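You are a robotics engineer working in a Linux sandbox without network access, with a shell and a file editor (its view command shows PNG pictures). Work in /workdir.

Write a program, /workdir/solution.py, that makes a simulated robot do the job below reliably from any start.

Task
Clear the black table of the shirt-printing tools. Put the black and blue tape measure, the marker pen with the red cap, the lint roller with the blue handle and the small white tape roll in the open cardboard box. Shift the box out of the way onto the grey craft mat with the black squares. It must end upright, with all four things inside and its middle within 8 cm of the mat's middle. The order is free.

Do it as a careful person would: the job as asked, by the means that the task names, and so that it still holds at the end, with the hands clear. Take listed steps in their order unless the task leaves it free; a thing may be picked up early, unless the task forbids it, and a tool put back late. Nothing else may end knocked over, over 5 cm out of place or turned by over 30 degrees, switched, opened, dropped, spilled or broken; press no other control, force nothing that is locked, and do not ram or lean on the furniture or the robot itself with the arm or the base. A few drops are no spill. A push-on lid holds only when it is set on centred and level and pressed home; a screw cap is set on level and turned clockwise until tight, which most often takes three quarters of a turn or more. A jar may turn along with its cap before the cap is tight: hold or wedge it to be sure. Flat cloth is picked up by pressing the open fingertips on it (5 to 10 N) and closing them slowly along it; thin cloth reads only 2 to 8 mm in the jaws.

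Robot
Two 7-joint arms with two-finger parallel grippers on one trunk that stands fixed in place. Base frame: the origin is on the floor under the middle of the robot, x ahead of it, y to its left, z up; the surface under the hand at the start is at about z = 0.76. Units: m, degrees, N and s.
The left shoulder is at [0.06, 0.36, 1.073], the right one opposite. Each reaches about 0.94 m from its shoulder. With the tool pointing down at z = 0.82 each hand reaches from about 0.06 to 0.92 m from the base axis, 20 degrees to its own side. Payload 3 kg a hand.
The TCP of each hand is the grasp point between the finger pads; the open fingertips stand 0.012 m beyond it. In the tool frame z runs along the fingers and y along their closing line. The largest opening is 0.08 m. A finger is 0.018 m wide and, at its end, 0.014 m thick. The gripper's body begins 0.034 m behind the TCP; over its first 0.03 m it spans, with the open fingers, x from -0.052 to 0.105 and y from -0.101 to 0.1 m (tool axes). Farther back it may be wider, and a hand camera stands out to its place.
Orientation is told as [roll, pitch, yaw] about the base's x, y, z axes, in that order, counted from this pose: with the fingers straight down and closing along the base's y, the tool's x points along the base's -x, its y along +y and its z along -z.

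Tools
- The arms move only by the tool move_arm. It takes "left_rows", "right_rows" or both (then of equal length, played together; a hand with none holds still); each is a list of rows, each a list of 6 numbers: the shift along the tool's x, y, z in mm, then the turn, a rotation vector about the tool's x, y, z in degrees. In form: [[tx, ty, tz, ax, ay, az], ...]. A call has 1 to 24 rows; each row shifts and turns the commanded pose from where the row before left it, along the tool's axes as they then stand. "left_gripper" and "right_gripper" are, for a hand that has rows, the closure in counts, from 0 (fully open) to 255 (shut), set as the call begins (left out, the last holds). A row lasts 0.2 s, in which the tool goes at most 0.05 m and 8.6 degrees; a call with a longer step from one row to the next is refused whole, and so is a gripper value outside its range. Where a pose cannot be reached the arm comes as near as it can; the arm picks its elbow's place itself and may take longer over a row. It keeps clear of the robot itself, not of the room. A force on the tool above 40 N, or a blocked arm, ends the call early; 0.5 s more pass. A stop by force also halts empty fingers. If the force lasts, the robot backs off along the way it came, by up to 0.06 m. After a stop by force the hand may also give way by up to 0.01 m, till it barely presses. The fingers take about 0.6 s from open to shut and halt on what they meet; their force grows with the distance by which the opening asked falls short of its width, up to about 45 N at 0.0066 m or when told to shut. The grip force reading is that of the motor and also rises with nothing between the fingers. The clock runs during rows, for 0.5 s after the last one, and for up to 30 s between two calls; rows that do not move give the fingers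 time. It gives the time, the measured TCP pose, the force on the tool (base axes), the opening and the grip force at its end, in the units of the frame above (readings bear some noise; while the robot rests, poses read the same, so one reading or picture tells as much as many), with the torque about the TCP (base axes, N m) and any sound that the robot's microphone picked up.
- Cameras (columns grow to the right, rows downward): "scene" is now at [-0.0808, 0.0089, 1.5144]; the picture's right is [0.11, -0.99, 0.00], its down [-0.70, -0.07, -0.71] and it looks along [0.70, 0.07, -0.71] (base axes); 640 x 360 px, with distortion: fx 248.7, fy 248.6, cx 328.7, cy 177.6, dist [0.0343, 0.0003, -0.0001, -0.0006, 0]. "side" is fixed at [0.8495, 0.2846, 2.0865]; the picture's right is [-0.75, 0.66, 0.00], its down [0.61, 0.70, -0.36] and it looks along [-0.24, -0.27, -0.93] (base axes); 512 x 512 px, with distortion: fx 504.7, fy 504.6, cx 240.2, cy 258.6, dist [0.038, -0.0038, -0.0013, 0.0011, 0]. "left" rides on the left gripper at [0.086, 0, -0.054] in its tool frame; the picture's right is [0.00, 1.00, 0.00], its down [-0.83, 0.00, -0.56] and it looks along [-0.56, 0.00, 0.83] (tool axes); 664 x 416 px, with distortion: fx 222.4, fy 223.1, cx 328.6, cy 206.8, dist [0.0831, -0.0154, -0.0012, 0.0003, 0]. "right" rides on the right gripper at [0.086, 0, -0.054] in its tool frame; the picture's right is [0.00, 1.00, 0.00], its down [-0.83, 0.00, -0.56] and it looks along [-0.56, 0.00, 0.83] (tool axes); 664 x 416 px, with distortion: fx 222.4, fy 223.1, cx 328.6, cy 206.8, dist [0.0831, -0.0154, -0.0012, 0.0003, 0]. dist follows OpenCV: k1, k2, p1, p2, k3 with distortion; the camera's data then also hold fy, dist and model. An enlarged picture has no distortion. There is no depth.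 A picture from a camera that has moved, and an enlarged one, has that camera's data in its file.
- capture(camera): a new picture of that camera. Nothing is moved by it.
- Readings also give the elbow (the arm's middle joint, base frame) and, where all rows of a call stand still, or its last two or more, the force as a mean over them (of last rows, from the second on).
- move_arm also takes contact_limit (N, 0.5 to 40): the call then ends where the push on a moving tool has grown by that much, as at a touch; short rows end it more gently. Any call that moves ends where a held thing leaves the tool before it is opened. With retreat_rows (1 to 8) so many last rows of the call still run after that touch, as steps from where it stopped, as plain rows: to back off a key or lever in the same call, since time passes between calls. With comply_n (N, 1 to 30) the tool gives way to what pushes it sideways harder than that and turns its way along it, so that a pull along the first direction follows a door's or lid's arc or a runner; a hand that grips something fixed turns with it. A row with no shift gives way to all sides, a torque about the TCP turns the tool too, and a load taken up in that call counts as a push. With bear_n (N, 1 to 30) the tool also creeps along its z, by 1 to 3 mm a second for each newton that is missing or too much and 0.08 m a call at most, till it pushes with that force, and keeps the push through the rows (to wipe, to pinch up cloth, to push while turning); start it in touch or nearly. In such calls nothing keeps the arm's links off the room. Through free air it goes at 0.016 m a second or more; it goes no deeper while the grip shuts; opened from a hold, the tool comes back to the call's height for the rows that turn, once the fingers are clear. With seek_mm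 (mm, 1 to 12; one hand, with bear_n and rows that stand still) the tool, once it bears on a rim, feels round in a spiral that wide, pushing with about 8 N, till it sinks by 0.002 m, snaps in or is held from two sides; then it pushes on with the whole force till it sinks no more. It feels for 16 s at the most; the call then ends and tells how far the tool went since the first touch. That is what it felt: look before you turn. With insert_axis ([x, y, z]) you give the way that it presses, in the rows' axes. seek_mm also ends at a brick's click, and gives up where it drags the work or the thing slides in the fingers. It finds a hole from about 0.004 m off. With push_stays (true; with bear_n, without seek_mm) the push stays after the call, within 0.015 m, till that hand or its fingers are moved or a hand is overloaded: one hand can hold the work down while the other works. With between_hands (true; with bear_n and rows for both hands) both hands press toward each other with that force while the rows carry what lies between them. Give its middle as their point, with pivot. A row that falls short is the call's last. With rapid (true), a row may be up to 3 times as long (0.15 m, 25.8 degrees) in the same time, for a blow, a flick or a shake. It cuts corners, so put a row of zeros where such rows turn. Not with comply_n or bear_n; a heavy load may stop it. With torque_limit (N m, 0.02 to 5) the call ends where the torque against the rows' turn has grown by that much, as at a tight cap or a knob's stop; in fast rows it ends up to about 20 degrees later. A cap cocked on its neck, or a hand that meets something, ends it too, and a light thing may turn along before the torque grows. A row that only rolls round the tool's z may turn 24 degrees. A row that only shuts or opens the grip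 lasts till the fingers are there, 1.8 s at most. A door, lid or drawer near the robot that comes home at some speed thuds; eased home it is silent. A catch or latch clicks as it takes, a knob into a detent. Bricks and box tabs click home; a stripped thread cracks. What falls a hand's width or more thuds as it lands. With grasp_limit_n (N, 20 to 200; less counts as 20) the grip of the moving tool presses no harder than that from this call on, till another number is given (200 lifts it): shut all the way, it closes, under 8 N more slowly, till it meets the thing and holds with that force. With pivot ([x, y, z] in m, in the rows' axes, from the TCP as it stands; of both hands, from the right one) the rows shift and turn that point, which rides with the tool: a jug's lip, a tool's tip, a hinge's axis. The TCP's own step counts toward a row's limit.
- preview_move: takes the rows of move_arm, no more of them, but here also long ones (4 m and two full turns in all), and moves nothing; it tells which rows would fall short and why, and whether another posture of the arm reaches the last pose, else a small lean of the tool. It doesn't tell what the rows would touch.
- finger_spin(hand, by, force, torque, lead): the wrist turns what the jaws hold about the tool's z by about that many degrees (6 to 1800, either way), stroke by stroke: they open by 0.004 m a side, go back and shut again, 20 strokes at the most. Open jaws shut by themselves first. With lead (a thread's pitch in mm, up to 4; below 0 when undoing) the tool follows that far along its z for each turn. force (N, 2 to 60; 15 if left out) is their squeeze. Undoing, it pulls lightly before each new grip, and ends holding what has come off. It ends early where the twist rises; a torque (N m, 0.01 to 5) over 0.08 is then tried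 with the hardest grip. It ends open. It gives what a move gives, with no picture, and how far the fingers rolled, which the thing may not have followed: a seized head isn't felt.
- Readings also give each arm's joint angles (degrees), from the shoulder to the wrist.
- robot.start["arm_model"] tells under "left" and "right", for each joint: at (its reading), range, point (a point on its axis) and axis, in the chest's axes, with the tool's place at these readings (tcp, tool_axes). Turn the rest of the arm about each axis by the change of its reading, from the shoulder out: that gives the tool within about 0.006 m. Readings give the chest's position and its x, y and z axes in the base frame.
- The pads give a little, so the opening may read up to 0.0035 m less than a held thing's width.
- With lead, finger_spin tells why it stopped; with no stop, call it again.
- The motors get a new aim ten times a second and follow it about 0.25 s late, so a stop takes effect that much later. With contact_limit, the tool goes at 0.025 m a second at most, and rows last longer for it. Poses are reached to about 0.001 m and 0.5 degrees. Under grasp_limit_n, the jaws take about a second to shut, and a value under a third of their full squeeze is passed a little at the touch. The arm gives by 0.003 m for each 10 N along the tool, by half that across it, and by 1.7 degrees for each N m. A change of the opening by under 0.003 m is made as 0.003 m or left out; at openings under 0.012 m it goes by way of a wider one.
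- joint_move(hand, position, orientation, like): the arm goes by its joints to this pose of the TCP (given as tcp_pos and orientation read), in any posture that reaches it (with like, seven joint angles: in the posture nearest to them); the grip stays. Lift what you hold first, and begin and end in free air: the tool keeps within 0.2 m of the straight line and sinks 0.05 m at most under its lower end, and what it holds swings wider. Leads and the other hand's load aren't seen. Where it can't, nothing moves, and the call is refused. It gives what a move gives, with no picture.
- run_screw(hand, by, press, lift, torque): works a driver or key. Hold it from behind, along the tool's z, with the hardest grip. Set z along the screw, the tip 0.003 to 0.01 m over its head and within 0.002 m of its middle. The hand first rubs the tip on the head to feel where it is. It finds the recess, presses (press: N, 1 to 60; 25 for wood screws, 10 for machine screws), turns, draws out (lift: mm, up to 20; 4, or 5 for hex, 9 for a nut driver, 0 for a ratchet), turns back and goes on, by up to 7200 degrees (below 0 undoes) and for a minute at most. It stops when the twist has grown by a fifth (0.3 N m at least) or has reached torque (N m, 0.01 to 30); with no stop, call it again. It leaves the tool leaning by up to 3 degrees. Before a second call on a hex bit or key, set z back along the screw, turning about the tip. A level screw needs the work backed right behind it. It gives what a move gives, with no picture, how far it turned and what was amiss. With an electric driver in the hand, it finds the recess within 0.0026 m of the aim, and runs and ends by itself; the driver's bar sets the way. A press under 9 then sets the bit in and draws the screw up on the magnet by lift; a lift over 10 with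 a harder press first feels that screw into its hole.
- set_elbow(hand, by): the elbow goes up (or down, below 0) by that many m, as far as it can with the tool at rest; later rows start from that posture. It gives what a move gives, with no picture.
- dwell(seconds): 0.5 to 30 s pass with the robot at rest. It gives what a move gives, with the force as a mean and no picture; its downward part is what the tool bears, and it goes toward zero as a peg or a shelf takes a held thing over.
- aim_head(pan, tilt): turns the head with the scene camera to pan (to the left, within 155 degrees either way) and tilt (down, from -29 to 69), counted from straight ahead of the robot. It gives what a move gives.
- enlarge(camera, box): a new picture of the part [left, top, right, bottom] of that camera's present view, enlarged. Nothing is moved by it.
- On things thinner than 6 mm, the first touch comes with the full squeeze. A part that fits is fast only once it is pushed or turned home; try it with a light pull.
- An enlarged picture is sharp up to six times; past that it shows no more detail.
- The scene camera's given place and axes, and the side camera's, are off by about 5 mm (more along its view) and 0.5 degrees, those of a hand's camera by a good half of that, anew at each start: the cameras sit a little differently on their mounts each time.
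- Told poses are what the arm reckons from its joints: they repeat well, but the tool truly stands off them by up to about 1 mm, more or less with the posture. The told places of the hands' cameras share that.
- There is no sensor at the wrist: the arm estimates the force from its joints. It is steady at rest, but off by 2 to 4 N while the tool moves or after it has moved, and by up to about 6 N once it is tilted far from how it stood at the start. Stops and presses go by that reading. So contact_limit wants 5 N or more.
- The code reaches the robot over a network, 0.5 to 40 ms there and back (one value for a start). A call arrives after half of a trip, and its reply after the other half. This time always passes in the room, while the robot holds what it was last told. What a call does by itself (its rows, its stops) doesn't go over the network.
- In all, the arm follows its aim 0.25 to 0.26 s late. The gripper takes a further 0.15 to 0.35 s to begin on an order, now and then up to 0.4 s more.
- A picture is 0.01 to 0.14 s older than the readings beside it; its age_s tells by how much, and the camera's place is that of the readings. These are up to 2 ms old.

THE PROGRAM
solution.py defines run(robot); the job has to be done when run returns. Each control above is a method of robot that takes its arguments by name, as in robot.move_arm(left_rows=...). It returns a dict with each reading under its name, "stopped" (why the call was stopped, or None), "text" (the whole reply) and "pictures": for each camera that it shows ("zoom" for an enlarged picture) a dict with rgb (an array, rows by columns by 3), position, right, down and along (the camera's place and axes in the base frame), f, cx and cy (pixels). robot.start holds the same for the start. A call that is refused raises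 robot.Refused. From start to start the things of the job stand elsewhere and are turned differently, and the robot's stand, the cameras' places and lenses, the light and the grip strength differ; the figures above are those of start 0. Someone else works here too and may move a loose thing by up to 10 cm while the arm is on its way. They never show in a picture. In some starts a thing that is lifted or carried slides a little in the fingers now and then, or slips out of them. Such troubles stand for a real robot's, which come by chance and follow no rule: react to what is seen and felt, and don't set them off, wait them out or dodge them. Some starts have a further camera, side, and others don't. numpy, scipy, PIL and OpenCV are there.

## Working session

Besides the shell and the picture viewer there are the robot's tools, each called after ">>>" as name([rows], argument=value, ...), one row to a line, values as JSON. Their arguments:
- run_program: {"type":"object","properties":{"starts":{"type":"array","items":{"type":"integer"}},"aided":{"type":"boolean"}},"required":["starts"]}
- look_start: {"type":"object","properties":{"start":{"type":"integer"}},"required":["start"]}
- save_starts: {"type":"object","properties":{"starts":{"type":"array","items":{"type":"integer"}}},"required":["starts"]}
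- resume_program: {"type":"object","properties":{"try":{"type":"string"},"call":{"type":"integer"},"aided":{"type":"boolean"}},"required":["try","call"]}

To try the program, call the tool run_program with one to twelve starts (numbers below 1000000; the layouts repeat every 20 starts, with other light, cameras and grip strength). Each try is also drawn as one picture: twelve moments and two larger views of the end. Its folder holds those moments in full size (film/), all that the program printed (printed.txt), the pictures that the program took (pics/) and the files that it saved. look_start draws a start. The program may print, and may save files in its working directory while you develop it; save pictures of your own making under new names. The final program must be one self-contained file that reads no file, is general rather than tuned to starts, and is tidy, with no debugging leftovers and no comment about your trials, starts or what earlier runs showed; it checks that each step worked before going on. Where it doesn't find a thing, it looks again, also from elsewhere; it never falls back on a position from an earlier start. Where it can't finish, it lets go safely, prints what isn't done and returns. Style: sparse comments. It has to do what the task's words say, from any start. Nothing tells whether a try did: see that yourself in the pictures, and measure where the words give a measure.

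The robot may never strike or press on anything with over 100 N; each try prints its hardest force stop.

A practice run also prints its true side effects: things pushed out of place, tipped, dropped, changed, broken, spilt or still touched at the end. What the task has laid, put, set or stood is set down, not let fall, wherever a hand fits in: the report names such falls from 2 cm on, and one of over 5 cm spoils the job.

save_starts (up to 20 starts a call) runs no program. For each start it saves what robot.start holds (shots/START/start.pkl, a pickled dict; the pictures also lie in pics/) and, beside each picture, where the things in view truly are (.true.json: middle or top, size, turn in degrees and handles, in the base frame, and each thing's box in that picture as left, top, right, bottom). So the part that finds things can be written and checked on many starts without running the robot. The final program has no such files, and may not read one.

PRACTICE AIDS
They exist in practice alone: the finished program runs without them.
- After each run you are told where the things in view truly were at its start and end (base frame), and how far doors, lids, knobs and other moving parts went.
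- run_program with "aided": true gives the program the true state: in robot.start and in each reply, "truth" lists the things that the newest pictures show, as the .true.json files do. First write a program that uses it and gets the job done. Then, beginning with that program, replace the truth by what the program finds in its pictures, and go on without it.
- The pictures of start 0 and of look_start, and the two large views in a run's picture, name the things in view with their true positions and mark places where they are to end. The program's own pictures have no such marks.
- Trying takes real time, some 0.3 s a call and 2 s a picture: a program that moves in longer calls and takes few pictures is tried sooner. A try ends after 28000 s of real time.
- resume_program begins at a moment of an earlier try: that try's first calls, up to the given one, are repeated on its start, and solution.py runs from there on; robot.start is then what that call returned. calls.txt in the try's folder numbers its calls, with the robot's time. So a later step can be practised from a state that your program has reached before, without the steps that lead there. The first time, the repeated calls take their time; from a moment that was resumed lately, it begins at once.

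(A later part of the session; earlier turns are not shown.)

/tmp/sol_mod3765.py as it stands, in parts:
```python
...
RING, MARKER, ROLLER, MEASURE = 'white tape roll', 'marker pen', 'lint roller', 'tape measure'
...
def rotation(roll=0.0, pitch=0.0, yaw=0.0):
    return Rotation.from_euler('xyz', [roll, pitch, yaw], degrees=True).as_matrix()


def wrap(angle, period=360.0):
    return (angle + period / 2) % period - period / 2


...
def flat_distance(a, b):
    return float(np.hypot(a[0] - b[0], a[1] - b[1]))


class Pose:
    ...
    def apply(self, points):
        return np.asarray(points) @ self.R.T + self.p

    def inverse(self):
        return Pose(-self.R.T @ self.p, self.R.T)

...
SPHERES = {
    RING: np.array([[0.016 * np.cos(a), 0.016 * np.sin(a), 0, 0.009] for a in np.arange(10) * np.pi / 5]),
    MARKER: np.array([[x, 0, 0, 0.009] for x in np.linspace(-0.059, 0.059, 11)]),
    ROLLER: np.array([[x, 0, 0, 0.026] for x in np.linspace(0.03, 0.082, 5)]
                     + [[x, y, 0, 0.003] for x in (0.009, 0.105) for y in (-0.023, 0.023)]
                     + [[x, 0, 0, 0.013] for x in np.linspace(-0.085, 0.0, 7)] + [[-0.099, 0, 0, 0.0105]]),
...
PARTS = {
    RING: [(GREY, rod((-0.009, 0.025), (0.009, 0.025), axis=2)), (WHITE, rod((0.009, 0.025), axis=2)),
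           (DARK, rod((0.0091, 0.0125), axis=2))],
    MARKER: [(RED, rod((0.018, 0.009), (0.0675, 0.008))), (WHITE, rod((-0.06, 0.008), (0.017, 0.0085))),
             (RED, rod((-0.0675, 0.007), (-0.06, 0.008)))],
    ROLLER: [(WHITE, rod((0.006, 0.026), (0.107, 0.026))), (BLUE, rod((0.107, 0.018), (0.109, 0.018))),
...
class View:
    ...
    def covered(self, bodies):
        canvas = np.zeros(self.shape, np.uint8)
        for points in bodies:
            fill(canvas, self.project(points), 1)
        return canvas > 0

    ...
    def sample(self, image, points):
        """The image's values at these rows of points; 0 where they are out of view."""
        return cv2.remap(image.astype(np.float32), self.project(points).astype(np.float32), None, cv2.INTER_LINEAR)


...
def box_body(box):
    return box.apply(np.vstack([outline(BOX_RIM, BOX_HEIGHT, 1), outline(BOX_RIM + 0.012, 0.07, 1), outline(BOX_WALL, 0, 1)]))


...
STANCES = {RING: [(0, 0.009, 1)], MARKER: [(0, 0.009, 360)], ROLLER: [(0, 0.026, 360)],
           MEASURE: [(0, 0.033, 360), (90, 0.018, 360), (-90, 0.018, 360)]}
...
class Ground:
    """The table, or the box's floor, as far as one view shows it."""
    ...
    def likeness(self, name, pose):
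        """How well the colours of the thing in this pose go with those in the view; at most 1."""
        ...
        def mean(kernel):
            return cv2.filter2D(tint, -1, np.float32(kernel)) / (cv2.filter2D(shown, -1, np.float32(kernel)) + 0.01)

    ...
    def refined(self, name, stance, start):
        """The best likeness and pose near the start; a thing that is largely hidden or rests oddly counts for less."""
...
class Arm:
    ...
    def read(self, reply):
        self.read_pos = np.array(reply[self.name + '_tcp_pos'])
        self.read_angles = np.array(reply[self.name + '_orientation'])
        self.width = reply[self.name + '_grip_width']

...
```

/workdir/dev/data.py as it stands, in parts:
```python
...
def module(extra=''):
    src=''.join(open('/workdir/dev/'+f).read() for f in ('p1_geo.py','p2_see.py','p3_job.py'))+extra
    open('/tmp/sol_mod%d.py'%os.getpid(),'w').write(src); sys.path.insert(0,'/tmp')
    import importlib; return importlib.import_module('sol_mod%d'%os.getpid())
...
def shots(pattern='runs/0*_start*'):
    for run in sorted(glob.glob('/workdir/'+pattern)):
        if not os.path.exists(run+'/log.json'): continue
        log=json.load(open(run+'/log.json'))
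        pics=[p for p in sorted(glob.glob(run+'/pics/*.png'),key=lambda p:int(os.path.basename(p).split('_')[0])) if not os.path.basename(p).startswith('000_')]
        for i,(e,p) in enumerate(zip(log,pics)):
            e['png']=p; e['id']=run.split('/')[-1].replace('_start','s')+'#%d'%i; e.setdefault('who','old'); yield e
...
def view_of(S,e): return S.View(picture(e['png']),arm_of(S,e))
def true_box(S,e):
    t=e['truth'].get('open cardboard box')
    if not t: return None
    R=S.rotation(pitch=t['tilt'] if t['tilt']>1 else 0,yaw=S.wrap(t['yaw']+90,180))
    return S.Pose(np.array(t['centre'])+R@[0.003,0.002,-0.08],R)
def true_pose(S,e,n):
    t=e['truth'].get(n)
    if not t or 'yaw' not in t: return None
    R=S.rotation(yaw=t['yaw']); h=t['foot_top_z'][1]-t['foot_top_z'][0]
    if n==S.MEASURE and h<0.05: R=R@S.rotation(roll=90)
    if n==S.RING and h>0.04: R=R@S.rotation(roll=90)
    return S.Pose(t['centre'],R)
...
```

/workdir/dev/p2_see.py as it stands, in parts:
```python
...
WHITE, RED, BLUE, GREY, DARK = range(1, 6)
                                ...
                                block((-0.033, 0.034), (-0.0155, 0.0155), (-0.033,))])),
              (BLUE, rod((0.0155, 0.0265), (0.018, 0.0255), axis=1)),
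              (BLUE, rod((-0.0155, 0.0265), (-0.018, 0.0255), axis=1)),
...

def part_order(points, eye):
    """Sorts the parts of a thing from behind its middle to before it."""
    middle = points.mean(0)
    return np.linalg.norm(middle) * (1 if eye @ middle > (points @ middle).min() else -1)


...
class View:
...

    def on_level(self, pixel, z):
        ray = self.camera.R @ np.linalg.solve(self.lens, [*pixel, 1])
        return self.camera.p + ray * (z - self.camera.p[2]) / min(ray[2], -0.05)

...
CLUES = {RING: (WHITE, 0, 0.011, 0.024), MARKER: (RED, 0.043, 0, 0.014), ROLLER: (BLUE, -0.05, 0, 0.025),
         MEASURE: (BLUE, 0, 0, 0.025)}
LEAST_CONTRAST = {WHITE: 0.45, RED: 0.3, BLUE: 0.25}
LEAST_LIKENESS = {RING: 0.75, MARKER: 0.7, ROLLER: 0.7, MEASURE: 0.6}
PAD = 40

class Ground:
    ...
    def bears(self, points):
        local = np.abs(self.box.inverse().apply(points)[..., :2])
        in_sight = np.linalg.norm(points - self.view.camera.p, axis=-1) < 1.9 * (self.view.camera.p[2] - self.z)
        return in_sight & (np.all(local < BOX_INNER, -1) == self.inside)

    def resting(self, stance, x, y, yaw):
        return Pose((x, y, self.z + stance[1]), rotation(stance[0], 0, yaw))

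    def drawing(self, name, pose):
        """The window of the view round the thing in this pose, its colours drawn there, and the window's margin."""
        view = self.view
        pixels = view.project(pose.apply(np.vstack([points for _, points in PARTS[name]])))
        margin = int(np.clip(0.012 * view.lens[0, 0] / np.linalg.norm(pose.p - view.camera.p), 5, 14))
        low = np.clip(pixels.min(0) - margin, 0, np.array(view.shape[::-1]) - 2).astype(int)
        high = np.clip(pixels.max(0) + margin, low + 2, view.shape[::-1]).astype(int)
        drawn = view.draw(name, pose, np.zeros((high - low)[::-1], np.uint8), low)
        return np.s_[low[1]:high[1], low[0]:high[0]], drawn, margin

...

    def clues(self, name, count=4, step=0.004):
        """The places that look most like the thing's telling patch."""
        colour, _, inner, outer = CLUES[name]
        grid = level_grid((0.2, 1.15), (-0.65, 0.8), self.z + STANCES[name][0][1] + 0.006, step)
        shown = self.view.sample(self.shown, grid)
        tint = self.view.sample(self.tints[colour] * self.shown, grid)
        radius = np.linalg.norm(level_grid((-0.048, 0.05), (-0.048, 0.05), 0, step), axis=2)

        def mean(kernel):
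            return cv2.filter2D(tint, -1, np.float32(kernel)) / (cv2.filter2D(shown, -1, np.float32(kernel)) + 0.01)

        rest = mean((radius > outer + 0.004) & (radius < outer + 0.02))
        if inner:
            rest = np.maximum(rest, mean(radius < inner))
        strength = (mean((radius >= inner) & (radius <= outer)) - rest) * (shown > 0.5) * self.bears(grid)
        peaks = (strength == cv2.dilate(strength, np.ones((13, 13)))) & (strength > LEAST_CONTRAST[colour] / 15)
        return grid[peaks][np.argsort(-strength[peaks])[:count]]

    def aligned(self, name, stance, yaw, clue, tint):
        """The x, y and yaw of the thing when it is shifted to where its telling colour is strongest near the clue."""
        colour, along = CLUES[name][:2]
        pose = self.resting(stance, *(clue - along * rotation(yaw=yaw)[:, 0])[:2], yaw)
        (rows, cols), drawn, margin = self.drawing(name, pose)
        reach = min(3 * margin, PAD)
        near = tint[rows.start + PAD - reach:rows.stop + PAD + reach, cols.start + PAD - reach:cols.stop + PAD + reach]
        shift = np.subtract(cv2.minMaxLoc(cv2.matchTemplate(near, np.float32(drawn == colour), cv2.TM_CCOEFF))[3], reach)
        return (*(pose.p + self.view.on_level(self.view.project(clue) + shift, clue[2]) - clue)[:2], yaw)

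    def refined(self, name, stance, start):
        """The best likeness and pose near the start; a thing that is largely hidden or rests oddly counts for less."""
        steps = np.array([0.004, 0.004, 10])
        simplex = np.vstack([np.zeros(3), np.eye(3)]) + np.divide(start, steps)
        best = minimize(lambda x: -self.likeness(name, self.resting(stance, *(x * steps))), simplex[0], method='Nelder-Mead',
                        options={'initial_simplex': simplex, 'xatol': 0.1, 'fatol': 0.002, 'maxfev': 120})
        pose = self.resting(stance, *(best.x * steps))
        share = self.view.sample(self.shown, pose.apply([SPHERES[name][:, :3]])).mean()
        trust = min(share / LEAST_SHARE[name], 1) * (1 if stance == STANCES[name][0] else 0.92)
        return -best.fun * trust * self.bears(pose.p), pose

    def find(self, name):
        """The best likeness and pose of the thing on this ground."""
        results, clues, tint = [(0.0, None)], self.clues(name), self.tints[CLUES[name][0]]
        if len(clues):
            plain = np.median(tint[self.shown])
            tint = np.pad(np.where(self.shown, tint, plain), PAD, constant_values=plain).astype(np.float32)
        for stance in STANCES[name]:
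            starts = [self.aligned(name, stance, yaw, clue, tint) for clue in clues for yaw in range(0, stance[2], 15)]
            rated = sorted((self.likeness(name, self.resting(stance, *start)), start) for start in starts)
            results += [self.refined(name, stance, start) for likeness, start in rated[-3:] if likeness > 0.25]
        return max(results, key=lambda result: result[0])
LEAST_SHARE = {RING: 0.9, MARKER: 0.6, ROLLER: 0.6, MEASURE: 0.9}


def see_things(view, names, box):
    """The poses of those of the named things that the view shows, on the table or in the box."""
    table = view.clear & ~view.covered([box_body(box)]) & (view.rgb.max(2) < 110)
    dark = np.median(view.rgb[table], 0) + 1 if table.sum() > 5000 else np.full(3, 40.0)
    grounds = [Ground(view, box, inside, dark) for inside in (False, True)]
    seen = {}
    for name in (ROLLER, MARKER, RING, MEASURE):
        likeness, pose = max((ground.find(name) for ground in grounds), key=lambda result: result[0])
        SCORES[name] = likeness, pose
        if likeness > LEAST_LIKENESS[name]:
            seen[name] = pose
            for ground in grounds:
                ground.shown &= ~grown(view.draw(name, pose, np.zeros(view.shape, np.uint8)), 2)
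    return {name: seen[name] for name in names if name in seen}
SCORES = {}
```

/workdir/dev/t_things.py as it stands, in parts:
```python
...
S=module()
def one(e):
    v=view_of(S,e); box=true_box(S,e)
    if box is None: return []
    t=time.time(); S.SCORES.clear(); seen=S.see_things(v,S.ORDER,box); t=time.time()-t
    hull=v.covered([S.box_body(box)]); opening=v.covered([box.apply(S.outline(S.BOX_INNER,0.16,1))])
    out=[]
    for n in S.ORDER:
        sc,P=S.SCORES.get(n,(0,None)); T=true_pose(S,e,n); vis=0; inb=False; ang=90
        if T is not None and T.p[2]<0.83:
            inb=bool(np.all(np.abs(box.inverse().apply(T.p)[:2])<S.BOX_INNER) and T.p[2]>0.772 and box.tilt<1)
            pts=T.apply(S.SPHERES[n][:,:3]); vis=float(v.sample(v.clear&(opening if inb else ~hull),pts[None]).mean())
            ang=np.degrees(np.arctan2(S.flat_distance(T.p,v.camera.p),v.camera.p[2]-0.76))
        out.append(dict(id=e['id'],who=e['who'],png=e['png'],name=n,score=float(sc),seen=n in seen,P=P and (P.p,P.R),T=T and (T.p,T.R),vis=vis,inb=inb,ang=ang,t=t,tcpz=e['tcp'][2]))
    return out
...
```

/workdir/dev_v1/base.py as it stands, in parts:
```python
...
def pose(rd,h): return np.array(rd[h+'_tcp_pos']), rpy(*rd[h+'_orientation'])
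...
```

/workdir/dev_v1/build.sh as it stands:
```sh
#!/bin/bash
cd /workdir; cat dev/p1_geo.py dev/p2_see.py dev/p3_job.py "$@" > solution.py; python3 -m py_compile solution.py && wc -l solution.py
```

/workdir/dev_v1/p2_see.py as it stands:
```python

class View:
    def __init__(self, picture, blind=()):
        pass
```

View /workdir/pics/m.png

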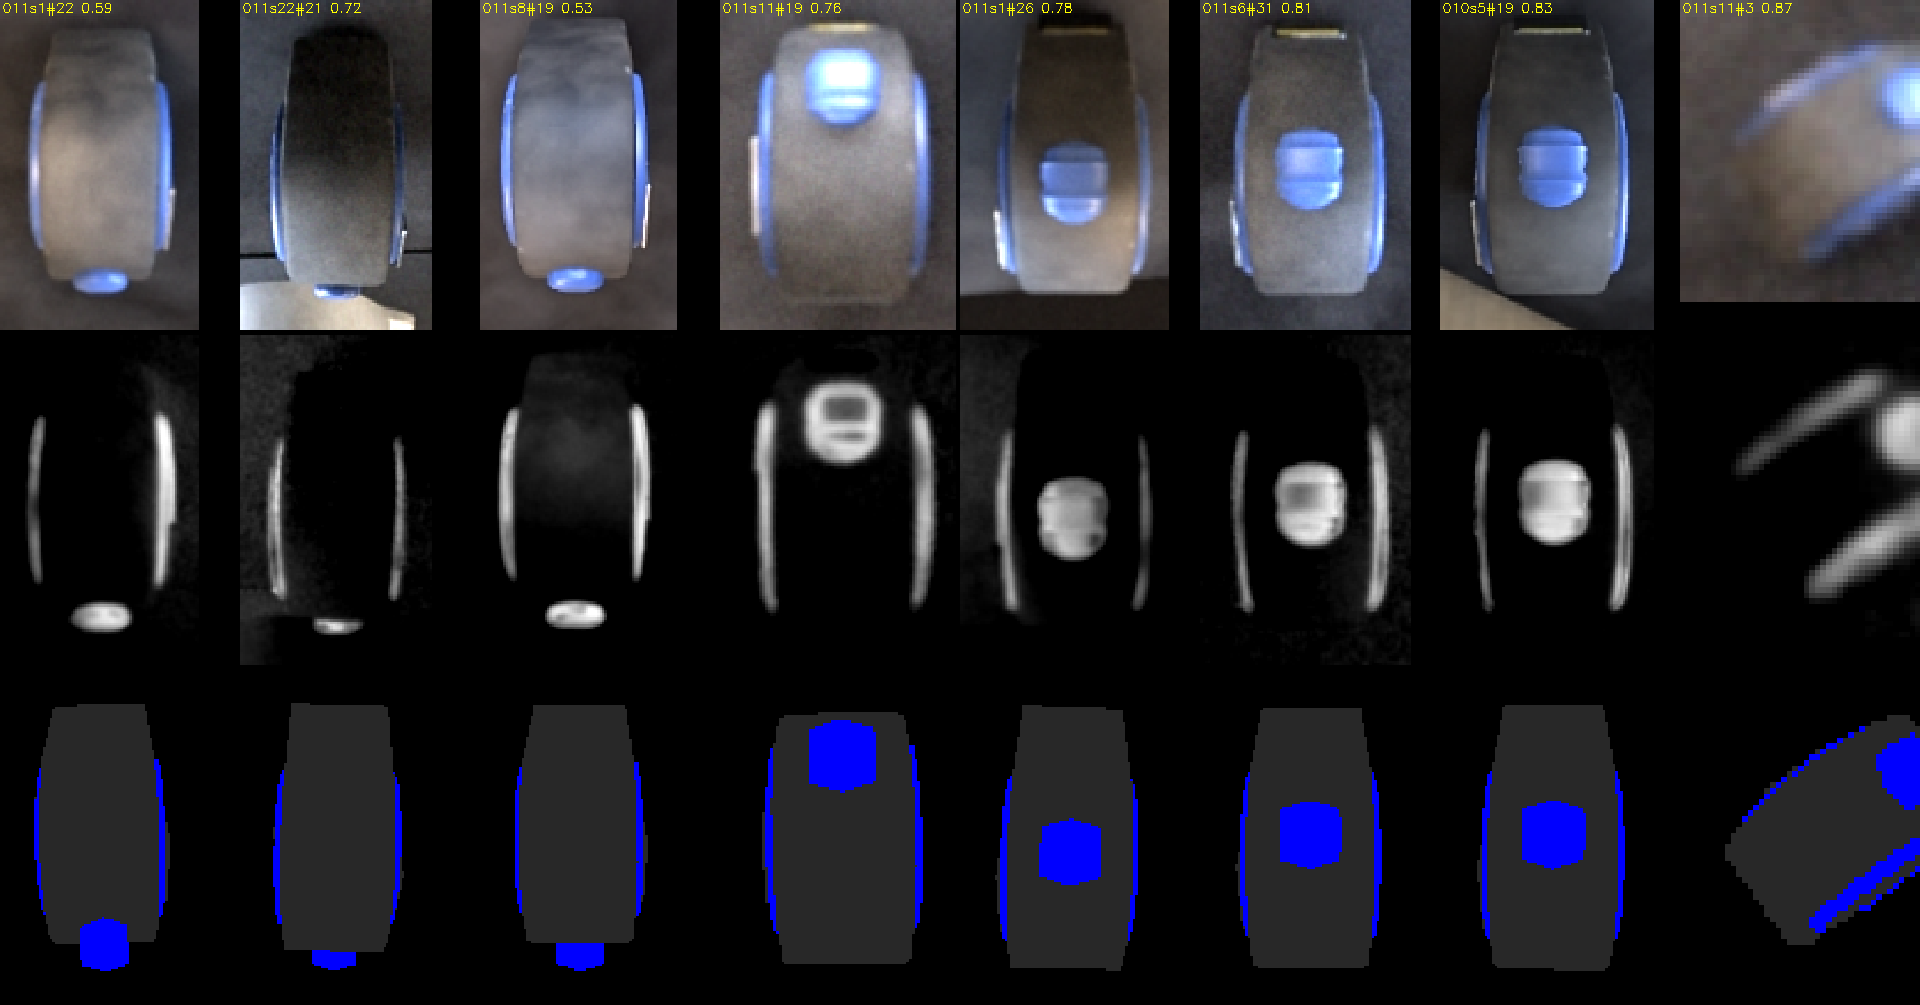

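```bash
cd /workdir && cat > dev/t_fit.py <<'E'
import sys; sys.path.insert(0,'/workdir/dev')
import os; os.environ['OMP_NUM_THREADS']=os.environ['OPENBLAS_NUM_THREADS']='1'
from data import *
from scipy.optimize import minimize
S=module(); n=S.MEASURE; G=[]
for e in shots():
    T=true_pose(S,e,n); box=true_box(S,e)
    if T is None or box is None or abs(T.p[2]-0.793)>0.002: continue
    cam=np.array(e['tcp'])+S.rotation(*e['rpy'])@[-0.086,0,0.054]
    d=np.linalg.norm(cam-T.p)
    if d>0.42 or S.flat_distance(cam,T.p)>1.1*(cam[2]-0.76): continue
    v=view_of(S,e); table=v.clear&~v.covered([S.box_body(box)])&(v.rgb.max(2)<110); dark=np.median(v.rgb[table],0)+1
    g=S.Ground(v,box,False,dark); sc,P=g.refined(n,S.STANCES[n][0],(*T.p[:2],T.yaw))
    if sc>0.45 and v.sample(g.shown,P.apply([S.SPHERES[n][:,:3]])).mean()>0.99:
        g.tints={S.BLUE:g.tints[S.BLUE].astype(np.float32)}; v.rgb=None; G.append([g,P,e['id'],T])
print(len(G))
rod,block=S.rod,S.block
def setp(p):
    hw,yo,r,cx,cz,bx,bz,bl,bt,bw,R,l0,l1,lz,c0,c1,cl=np.array(p)/1000
    S.PARTS[n]=[(S.DARK,np.vstack([rod((-hw,R),(hw,R),axis=1),block((-0.033,0.034),(-hw,hw),(-0.033,))])),
      (S.BLUE,rod((hw,r),(yo,r),axis=1)+[cx,0,cz]),(S.BLUE,rod((-hw,r),(-yo,r),axis=1)+[cx,0,cz]),
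      (S.DARK,block((c0,c1),(yo+0.001,),(-cl,cl))),(S.DARK,block((l0,l1),(-yo-0.0002,),(-lz,lz))),
      (S.BLUE,block((-bl,bl),(-bw,bw),(-bt,bt))@S.rotation(pitch=45).T+[bx,0,bz])]
p=np.array([15,19,26.5,0,0,25,25,8,3,7,33.5,-21,19,11,-12,10,19.])
def f(p): setp(p); return -np.mean([g.likeness(n,P) for g,P,*_ in G])
for it in range(4):
    setp(p)
    for x in G: x[1]=x[0].refined(n,S.STANCES[n][0],(*x[1].p[:2],x[1].yaw))[1]
    best=f(p)
    for st in (1.0,0.5):
      for k in range(len(p)):
        for s in (1,-1):
            while True:
                q=p.copy(); q[k]+=s*st; c=f(q)
                if c<best-2e-4: best,p=c,q
                else: break
    print(round(best,3),p.tolist(),flush=True)
setp(p); print(sorted([(round(g.likeness(n,P),2),i) for g,P,i,T in G])[:10])
d=np.array([[*T.inverse().apply(P.p)[:2]*1000,S.wrap(P.yaw-T.yaw)] for g,P,i,T in G]); print(d.mean(0),d.std(0))
E
time python3 dev/t_fit.py
```

```text
56
-0.863 [15.5, 19.0, 26.5, 0.0, 0.0, 25.0, 25.0, 8.0, 3.0, 7.0, 33.5, -20.5, 18.0, 4.5, -9.0, 10.0, 19.0]
-0.873 [15.5, 19.0, 26.5, 0.0, 0.0, 25.0, 25.0, 8.0, 3.0, 7.0, 33.5, -20.5, 18.0, 4.5, -8.0, 10.0, 26.0]
-0.874 [15.5, 19.0, 26.5, 0.0, 0.0, 25.0, 25.0, 8.0, 3.0, 7.0, 33.5, -20.5, 18.0, 4.5, -8.0, 10.0, 26.0]
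-0.875 [15.5, 19.0, 26.5, 0.0, 0.0, 25.0, 25.0, 8.0, 3.0, 7.0, 33.5, -20.5, 18.0, 4.5, -8.0, 10.0, 26.0]
[(0.67, '010s10#21'), (0.7, '007s1#27'), (0.77, '011s22#20'), (0.79, '007s1#24'), (0.8, '007s3#22'), (0.8, '007s4#19'), (0.8, '011s8#19'), (0.81, '007s1#28'), (0.81, '011s22#21'), (0.82, '007s1#25')]
[-2.57365284 -1.36735108  0.49056245] [2.47816888 1.53003111 1.22727091]
real	0m17.946s
user	0m17.697s
sys	0m0.546s
```

```bash
cd /workdir && python3 - <<'E'
s=open('dev/p2_see.py').read()
def rep(a,b):
    global s
    assert s.count(a)==1,(a,s.count(a)); s=s.replace(a,b)
i=s.index("              (BLUE, rod((0.0155, 0.0265)"); j=s.index("}\n\n\ndef part_order")
s=s[:i]+'''              (BLUE, rod((0.0155, 0.0265), (0.019, 0.0265), axis=1)),
              (BLUE, rod((-0.0155, 0.0265), (-0.019, 0.0265), axis=1)),
              (DARK, block((-0.009, 0.01), (0.02,), (-0.02, 0.025))),
              (DARK, block((-0.02, 0.018), (-0.0192,), (-0.007, 0.007))),
              (BLUE, block((-0.008, 0.008), (-0.007, 0.007), (0.0325, 0.0385)) @ rotation(pitch=45).T)],
'''+s[j:]
rep("MEASURE: (BLUE, 0, 0, 0.025)}","MEASURE: (BLUE, 0, 0, 0.016)}")
rep("PAD = 40","PAD = 90")
rep("""        (rows, cols), drawn, margin = self.drawing(name, pose)
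        reach = min(3 * margin, PAD)
""","""        (rows, cols), drawn, _ = self.drawing(name, pose)
        reach = min(self.view.pixels_for(0.045, clue), PAD)
""")
rep("margin = int(np.clip(0.012 * view.lens[0, 0] / np.linalg.norm(pose.p - view.camera.p), 5, 14))","margin = np.clip(view.pixels_for(0.012, pose.p), 5, 14)")
rep("    def on_level(self","""    def pixels_for(self, length, point):
        return int(length * self.lens[0, 0] / np.linalg.norm(point - self.camera.p))

    def on_level(self""")
rep("count=4, step","count=5, step")
open('dev/p2_see.py','w').write(s)
E
time python3 dev/t_things.py 'runs/011_start*' 'runs/010_start*' && python3 dev/r_things.py 1
```

```text
time [1.54 2.27 2.77]
== white tape roll
 table 74 located 74 accepted 74 score [0.87 0.89 0.93 0.97] d [2.6  6.24 7.33] yaw [0. 0. 0.]
    missed []
 inbox 96 located 94 accepted 92 score [0.66 0.77 0.82 0.87] d [2.52 5.79 8.09] yaw [0. 0. 0.]
  false [('010s2#69', 0.93, 3, 75, 1.0, 'in', 'stance'), ('010s2#68', 0.74, 16, 0, 1.0, 'in', ''), ('011s8#12', 0.63, 214, 0, 0.7, 'in', ''), ('010s2#40', 0.62, 424, 0, 0.0, '', ''), ('010s2#0', 0.62, 682, 0, 0.0, '', ''), ('010s10#10', 0.62, 268, 0, 0, '', ''), ('011s8#0', 0.62, 628, 0, 0.0, '', ''), ('010s10#0', 0.62, 519, 0, 0.0, '', ''), ('010s2#47', 0.62, 676, 0, 0.0, '', ''), ('011s9#8', 0.61, 289, 0, 0, '', '')]
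== marker pen
 table 85 located 84 accepted 81 score [0.65 0.65 0.86 0.93] d [ 3.38  7.09 10.51] yaw [0.43 1.19 2.69]
    missed [('010s2#29', 0.65, 4, 33), ('010s2#30', 0.65, 4, 33), ('010s2#31', 0.66, 2, 33), ('010s2#32', 0.0, 999, 32)]
 inbox 84 located 83 accepted 77 score [0.43 0.52 0.77 0.88] d [3.42 5.99 9.92] yaw [ 0.76  1.49 14.06]
  false [('011s22#14', 0.63, 298, 149, 0, '', ''), ('011s8#1', 0.54, 98, 173, 0.5, '', ''), ('011s9#1', 0.5, 305, 132, 0.1, '', ''), ('011s6#1', 0.48, 36, 178, 0.5, '', ''), ('011s8#3', 0.46, 35, 180, 0.6, '', ''), ('011s6#4', 0.42, 36, 178, 0.7, '', ''), ('011s8#4', 0.36, 41, 179, 0.5, '', ''), ('011s22#4', 0.35, 42, 179, 0.4, '', ''), ('010s2#4', 0.35, 42, 179, 0.4, '', ''), ('011s22#0', 0.33, 306, 22, 0.0, '', '')]
== lint roller
 table 83 located 83 accepted 83 score [0.8  0.83 0.86 0.92] d [ 4.72  8.32 11.54] yaw [0.47 1.43 3.43]
    missed []
 inbox 78 located 77 accepted 75 score [0.64 0.69 0.8  0.9 ] d [ 3.63  6.43 10.92] yaw [0.4  1.   1.99]
  false [('010s5#6', 0.89, 16, 1, 1.0, '', ''), ('010s16#6', 0.7, 17, 0, 0.6, '', ''), ('010s2#67', 0.62, 111, 170, 1.0, 'in', ''), ('011s6#24', 0.54, 424, 170, 0.0, '', ''), ('011s6#25', 0.52, 423, 171, 0.0, '', ''), ('010s16#12', 0.51, 422, 168, 0.0, '', ''), ('010s2#44', 0.48, 135, 145, 0.2, 'in', ''), ('010s2#37', 0.47, 610, 111, 0.0, 'in', ''), ('010s5#0', 0.46, 870, 5, 0.0, '', ''), ('010s2#9', 0.45, 166, 138, 0.5, '', '')]
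== tape measure
 table 70 located 68 accepted 68 score [0.71 0.76 0.85 0.92] d [4.75 7.65 9.85] yaw [0.98 2.62 8.52]
    missed [('011s1#22', 0.4, 199, 30), ('011s22#21', 0.0, 999, 44)]
 inbox 55 located 50 accepted 50 score [0.65 0.74 0.78 0.86] d [ 3.6   6.29 10.41] yaw [1.13 2.71 3.46]
  false [('011s1#2', 0.88, 16, 78, 0.4, '', 'stance'), ('010s10#25', 0.83, 46, 28, 1.0, 'in', ''), ('010s2#12', 0.74, 439, 73, 0.0, '', ''), ('010s2#11', 0.74, 438, 74, 0.0, '', ''), ('010s2#15', 0.74, 440, 73, 0.0, '', ''), ('010s2#13', 0.74, 438, 74, 0.0, '', ''), ('010s2#44', 0.74, 103, 61, 0.0, 'in', ''), ('010s2#14', 0.73, 439, 73, 0.0, '', ''), ('010s5#10', 0.73, 268, 29, 0.0, '', ''), ('010s2#18', 0.73, 432, 76, 0.0, '', '')]
real	4m29.896s
user	8m48.348s
sys	0m0.885s
```

```bash
cd /workdir && python3 dev/v_things.py marker 010s2#29 010s2#32 roller 010s5#6 010s16#6 010s2#67 measure 011s1#22 011s22#21 010s10#25 010s2#12 010s2#44 010s5#10 ring 010s2#69 011s8#12 010s2#40
```

```text
(no output)
```

View /workdir/pics/m.png

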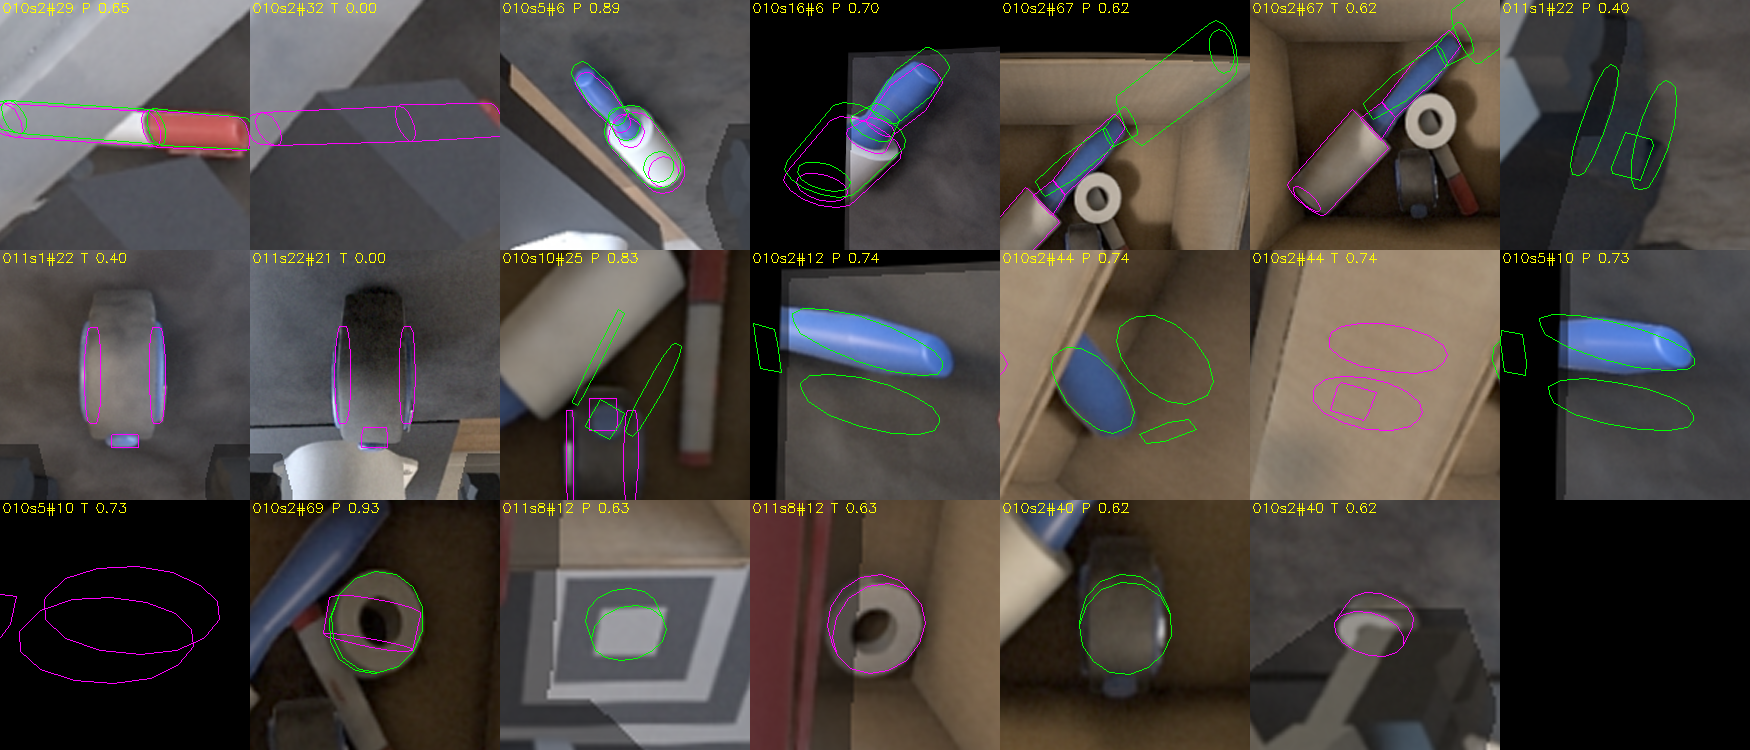

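```bash
cd /workdir && python3 - <<'E'
s=open('dev/p2_see.py').read()
def rep(a,b):
    global s
    assert s.count(a)==1,(a,s.count(a)); s=s.replace(a,b)
rep("share = self.view.sample(self.shown, pose.apply([SPHERES[name][:, :3]])).mean()","share = self.view.sample(self.shown, pose.apply([POINTS[name]])).mean()")
rep("pose.apply(np.vstack([points for _, points in PARTS[name]]))","pose.apply(POINTS[name])")
rep("}\n\n\ndef part_order","}\nPOINTS = {name: np.vstack([points for _, points in parts]) for name, parts in PARTS.items()}\n\n\ndef part_order")
rep("LEAST_SHARE = {RING: 0.9, MARKER: 0.6, ROLLER: 0.6, MEASURE: 0.9}\n","")
rep("LEAST_LIKENESS = {RING: 0.75, MARKER: 0.7, ROLLER: 0.7, MEASURE: 0.6}","LEAST_SHARE = {RING: 0.85, MARKER: 0.6, ROLLER: 0.6, MEASURE: 1.0}\nLEAST_LIKENESS = 0.73")
rep("LEAST_LIKENESS[name]","LEAST_LIKENESS")
i=s.index("    def find(self, name)"); j=s.index("def see_things")
s=s[:i]+'''    def find(self, name, expected):
        """The best likeness and pose of the thing on this ground; it counts for more where it is expected."""
        results, clues, tint = [(0.0, None)], self.clues(name), self.tints[CLUES[name][0]]
        if expected and self.bears(expected.p):
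            clues.append(expected.apply([CLUES[name][1], 0, 0]))
        if not clues or not self.shown.any():
            return results[0]
        plain = np.median(tint[self.shown])
        tint = np.pad(np.where(self.shown, tint, plain), PAD, constant_values=plain).astype(np.float32)
        for stance in STANCES[name]:
            starts = [self.aligned(name, stance, yaw, clue, tint) for clue in clues for yaw in range(0, stance[2], 15)]
            rated = sorted((self.likeness(name, self.resting(stance, *start)), start) for start in starts)
            for start in [start for likeness, start in rated[-3:] if likeness > 0.2]:
                likeness, pose = self.refined(name, stance, start)
                results.append((likeness + 0.1 * bool(expected and np.linalg.norm(pose.p - expected.p) < 0.015), pose))
        return max(results, key=lambda result: result[0])


'''+s[j:]
rep("return grid[peaks][np.argsort(-strength[peaks])[:count]]","return list(grid[peaks][np.argsort(-strength[peaks])[:count]])")
rep("def see_things(view, names, box):","def see_things(view, box, expected):")
rep("ground.find(name) for","ground.find(name, expected.get(name)) for")
rep("    return {name: seen[name] for name in names if name in seen}\n","    return seen\n")
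rep("The poses of those of the named things that","The poses of the things that")
open('dev/p2_see.py','w').write(s)
s=open('dev/t_things.py').read()
s=s.replace("seen=S.see_things(v,S.ORDER,box)","seen=S.see_things(v,box,expected(e))")
s=s.replace("def one(e):","""def expected(e):
    if not e['who'].startswith('sight'): return {}
    rng=np.random.default_rng(1)
    return {k:S.Pose(np.array(p)+[*rng.normal(0,0.004,2),0],np.array(R)) for k,(p,R) in e['loose'].items()}
def one(e):""")
open('dev/t_things.py','w').write(s)
E
cat > dev/t_brown.py <<'E'
import sys; sys.path.insert(0,'/workdir/dev')
from data import *
S=module(); E={e['id']:e for e in shots()}; out=[]
for a in sys.argv[1:]:
    v=view_of(S,E[a]); r=np.sqrt(cv2.GaussianBlur(v.rgb,(3,3),0.6)+10); b=r[...,0]-r[...,2]
    out.append(cv2.resize(np.hstack([v.rgb[...,::-1].clip(0,255).astype(np.uint8),cv2.cvtColor(np.uint8(np.clip(b*45+80,0,255)*v.clear),cv2.COLOR_GRAY2BGR)]),None,fx=.5,fy=.5,interpolation=cv2.INTER_AREA))
cv2.imwrite('/workdir/pics/m.png',np.vstack([np.hstack(out[i:i+3]) for i in range(0,len(out),3)]))
E
python3 dev/t_brown.py 011s1#0 011s1#1 011s1#4 011s11#0 011s11#1 011s11#4 011s22#0 011s22#1 011s22#4 010s5#0 010s5#1 010s5#4 011s6#17 011s6#28 011s9#18 010s16#1 010s10#1 010s10#4 011s9#24 011s9#25 011s1#19
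```

```text
(no output)
```

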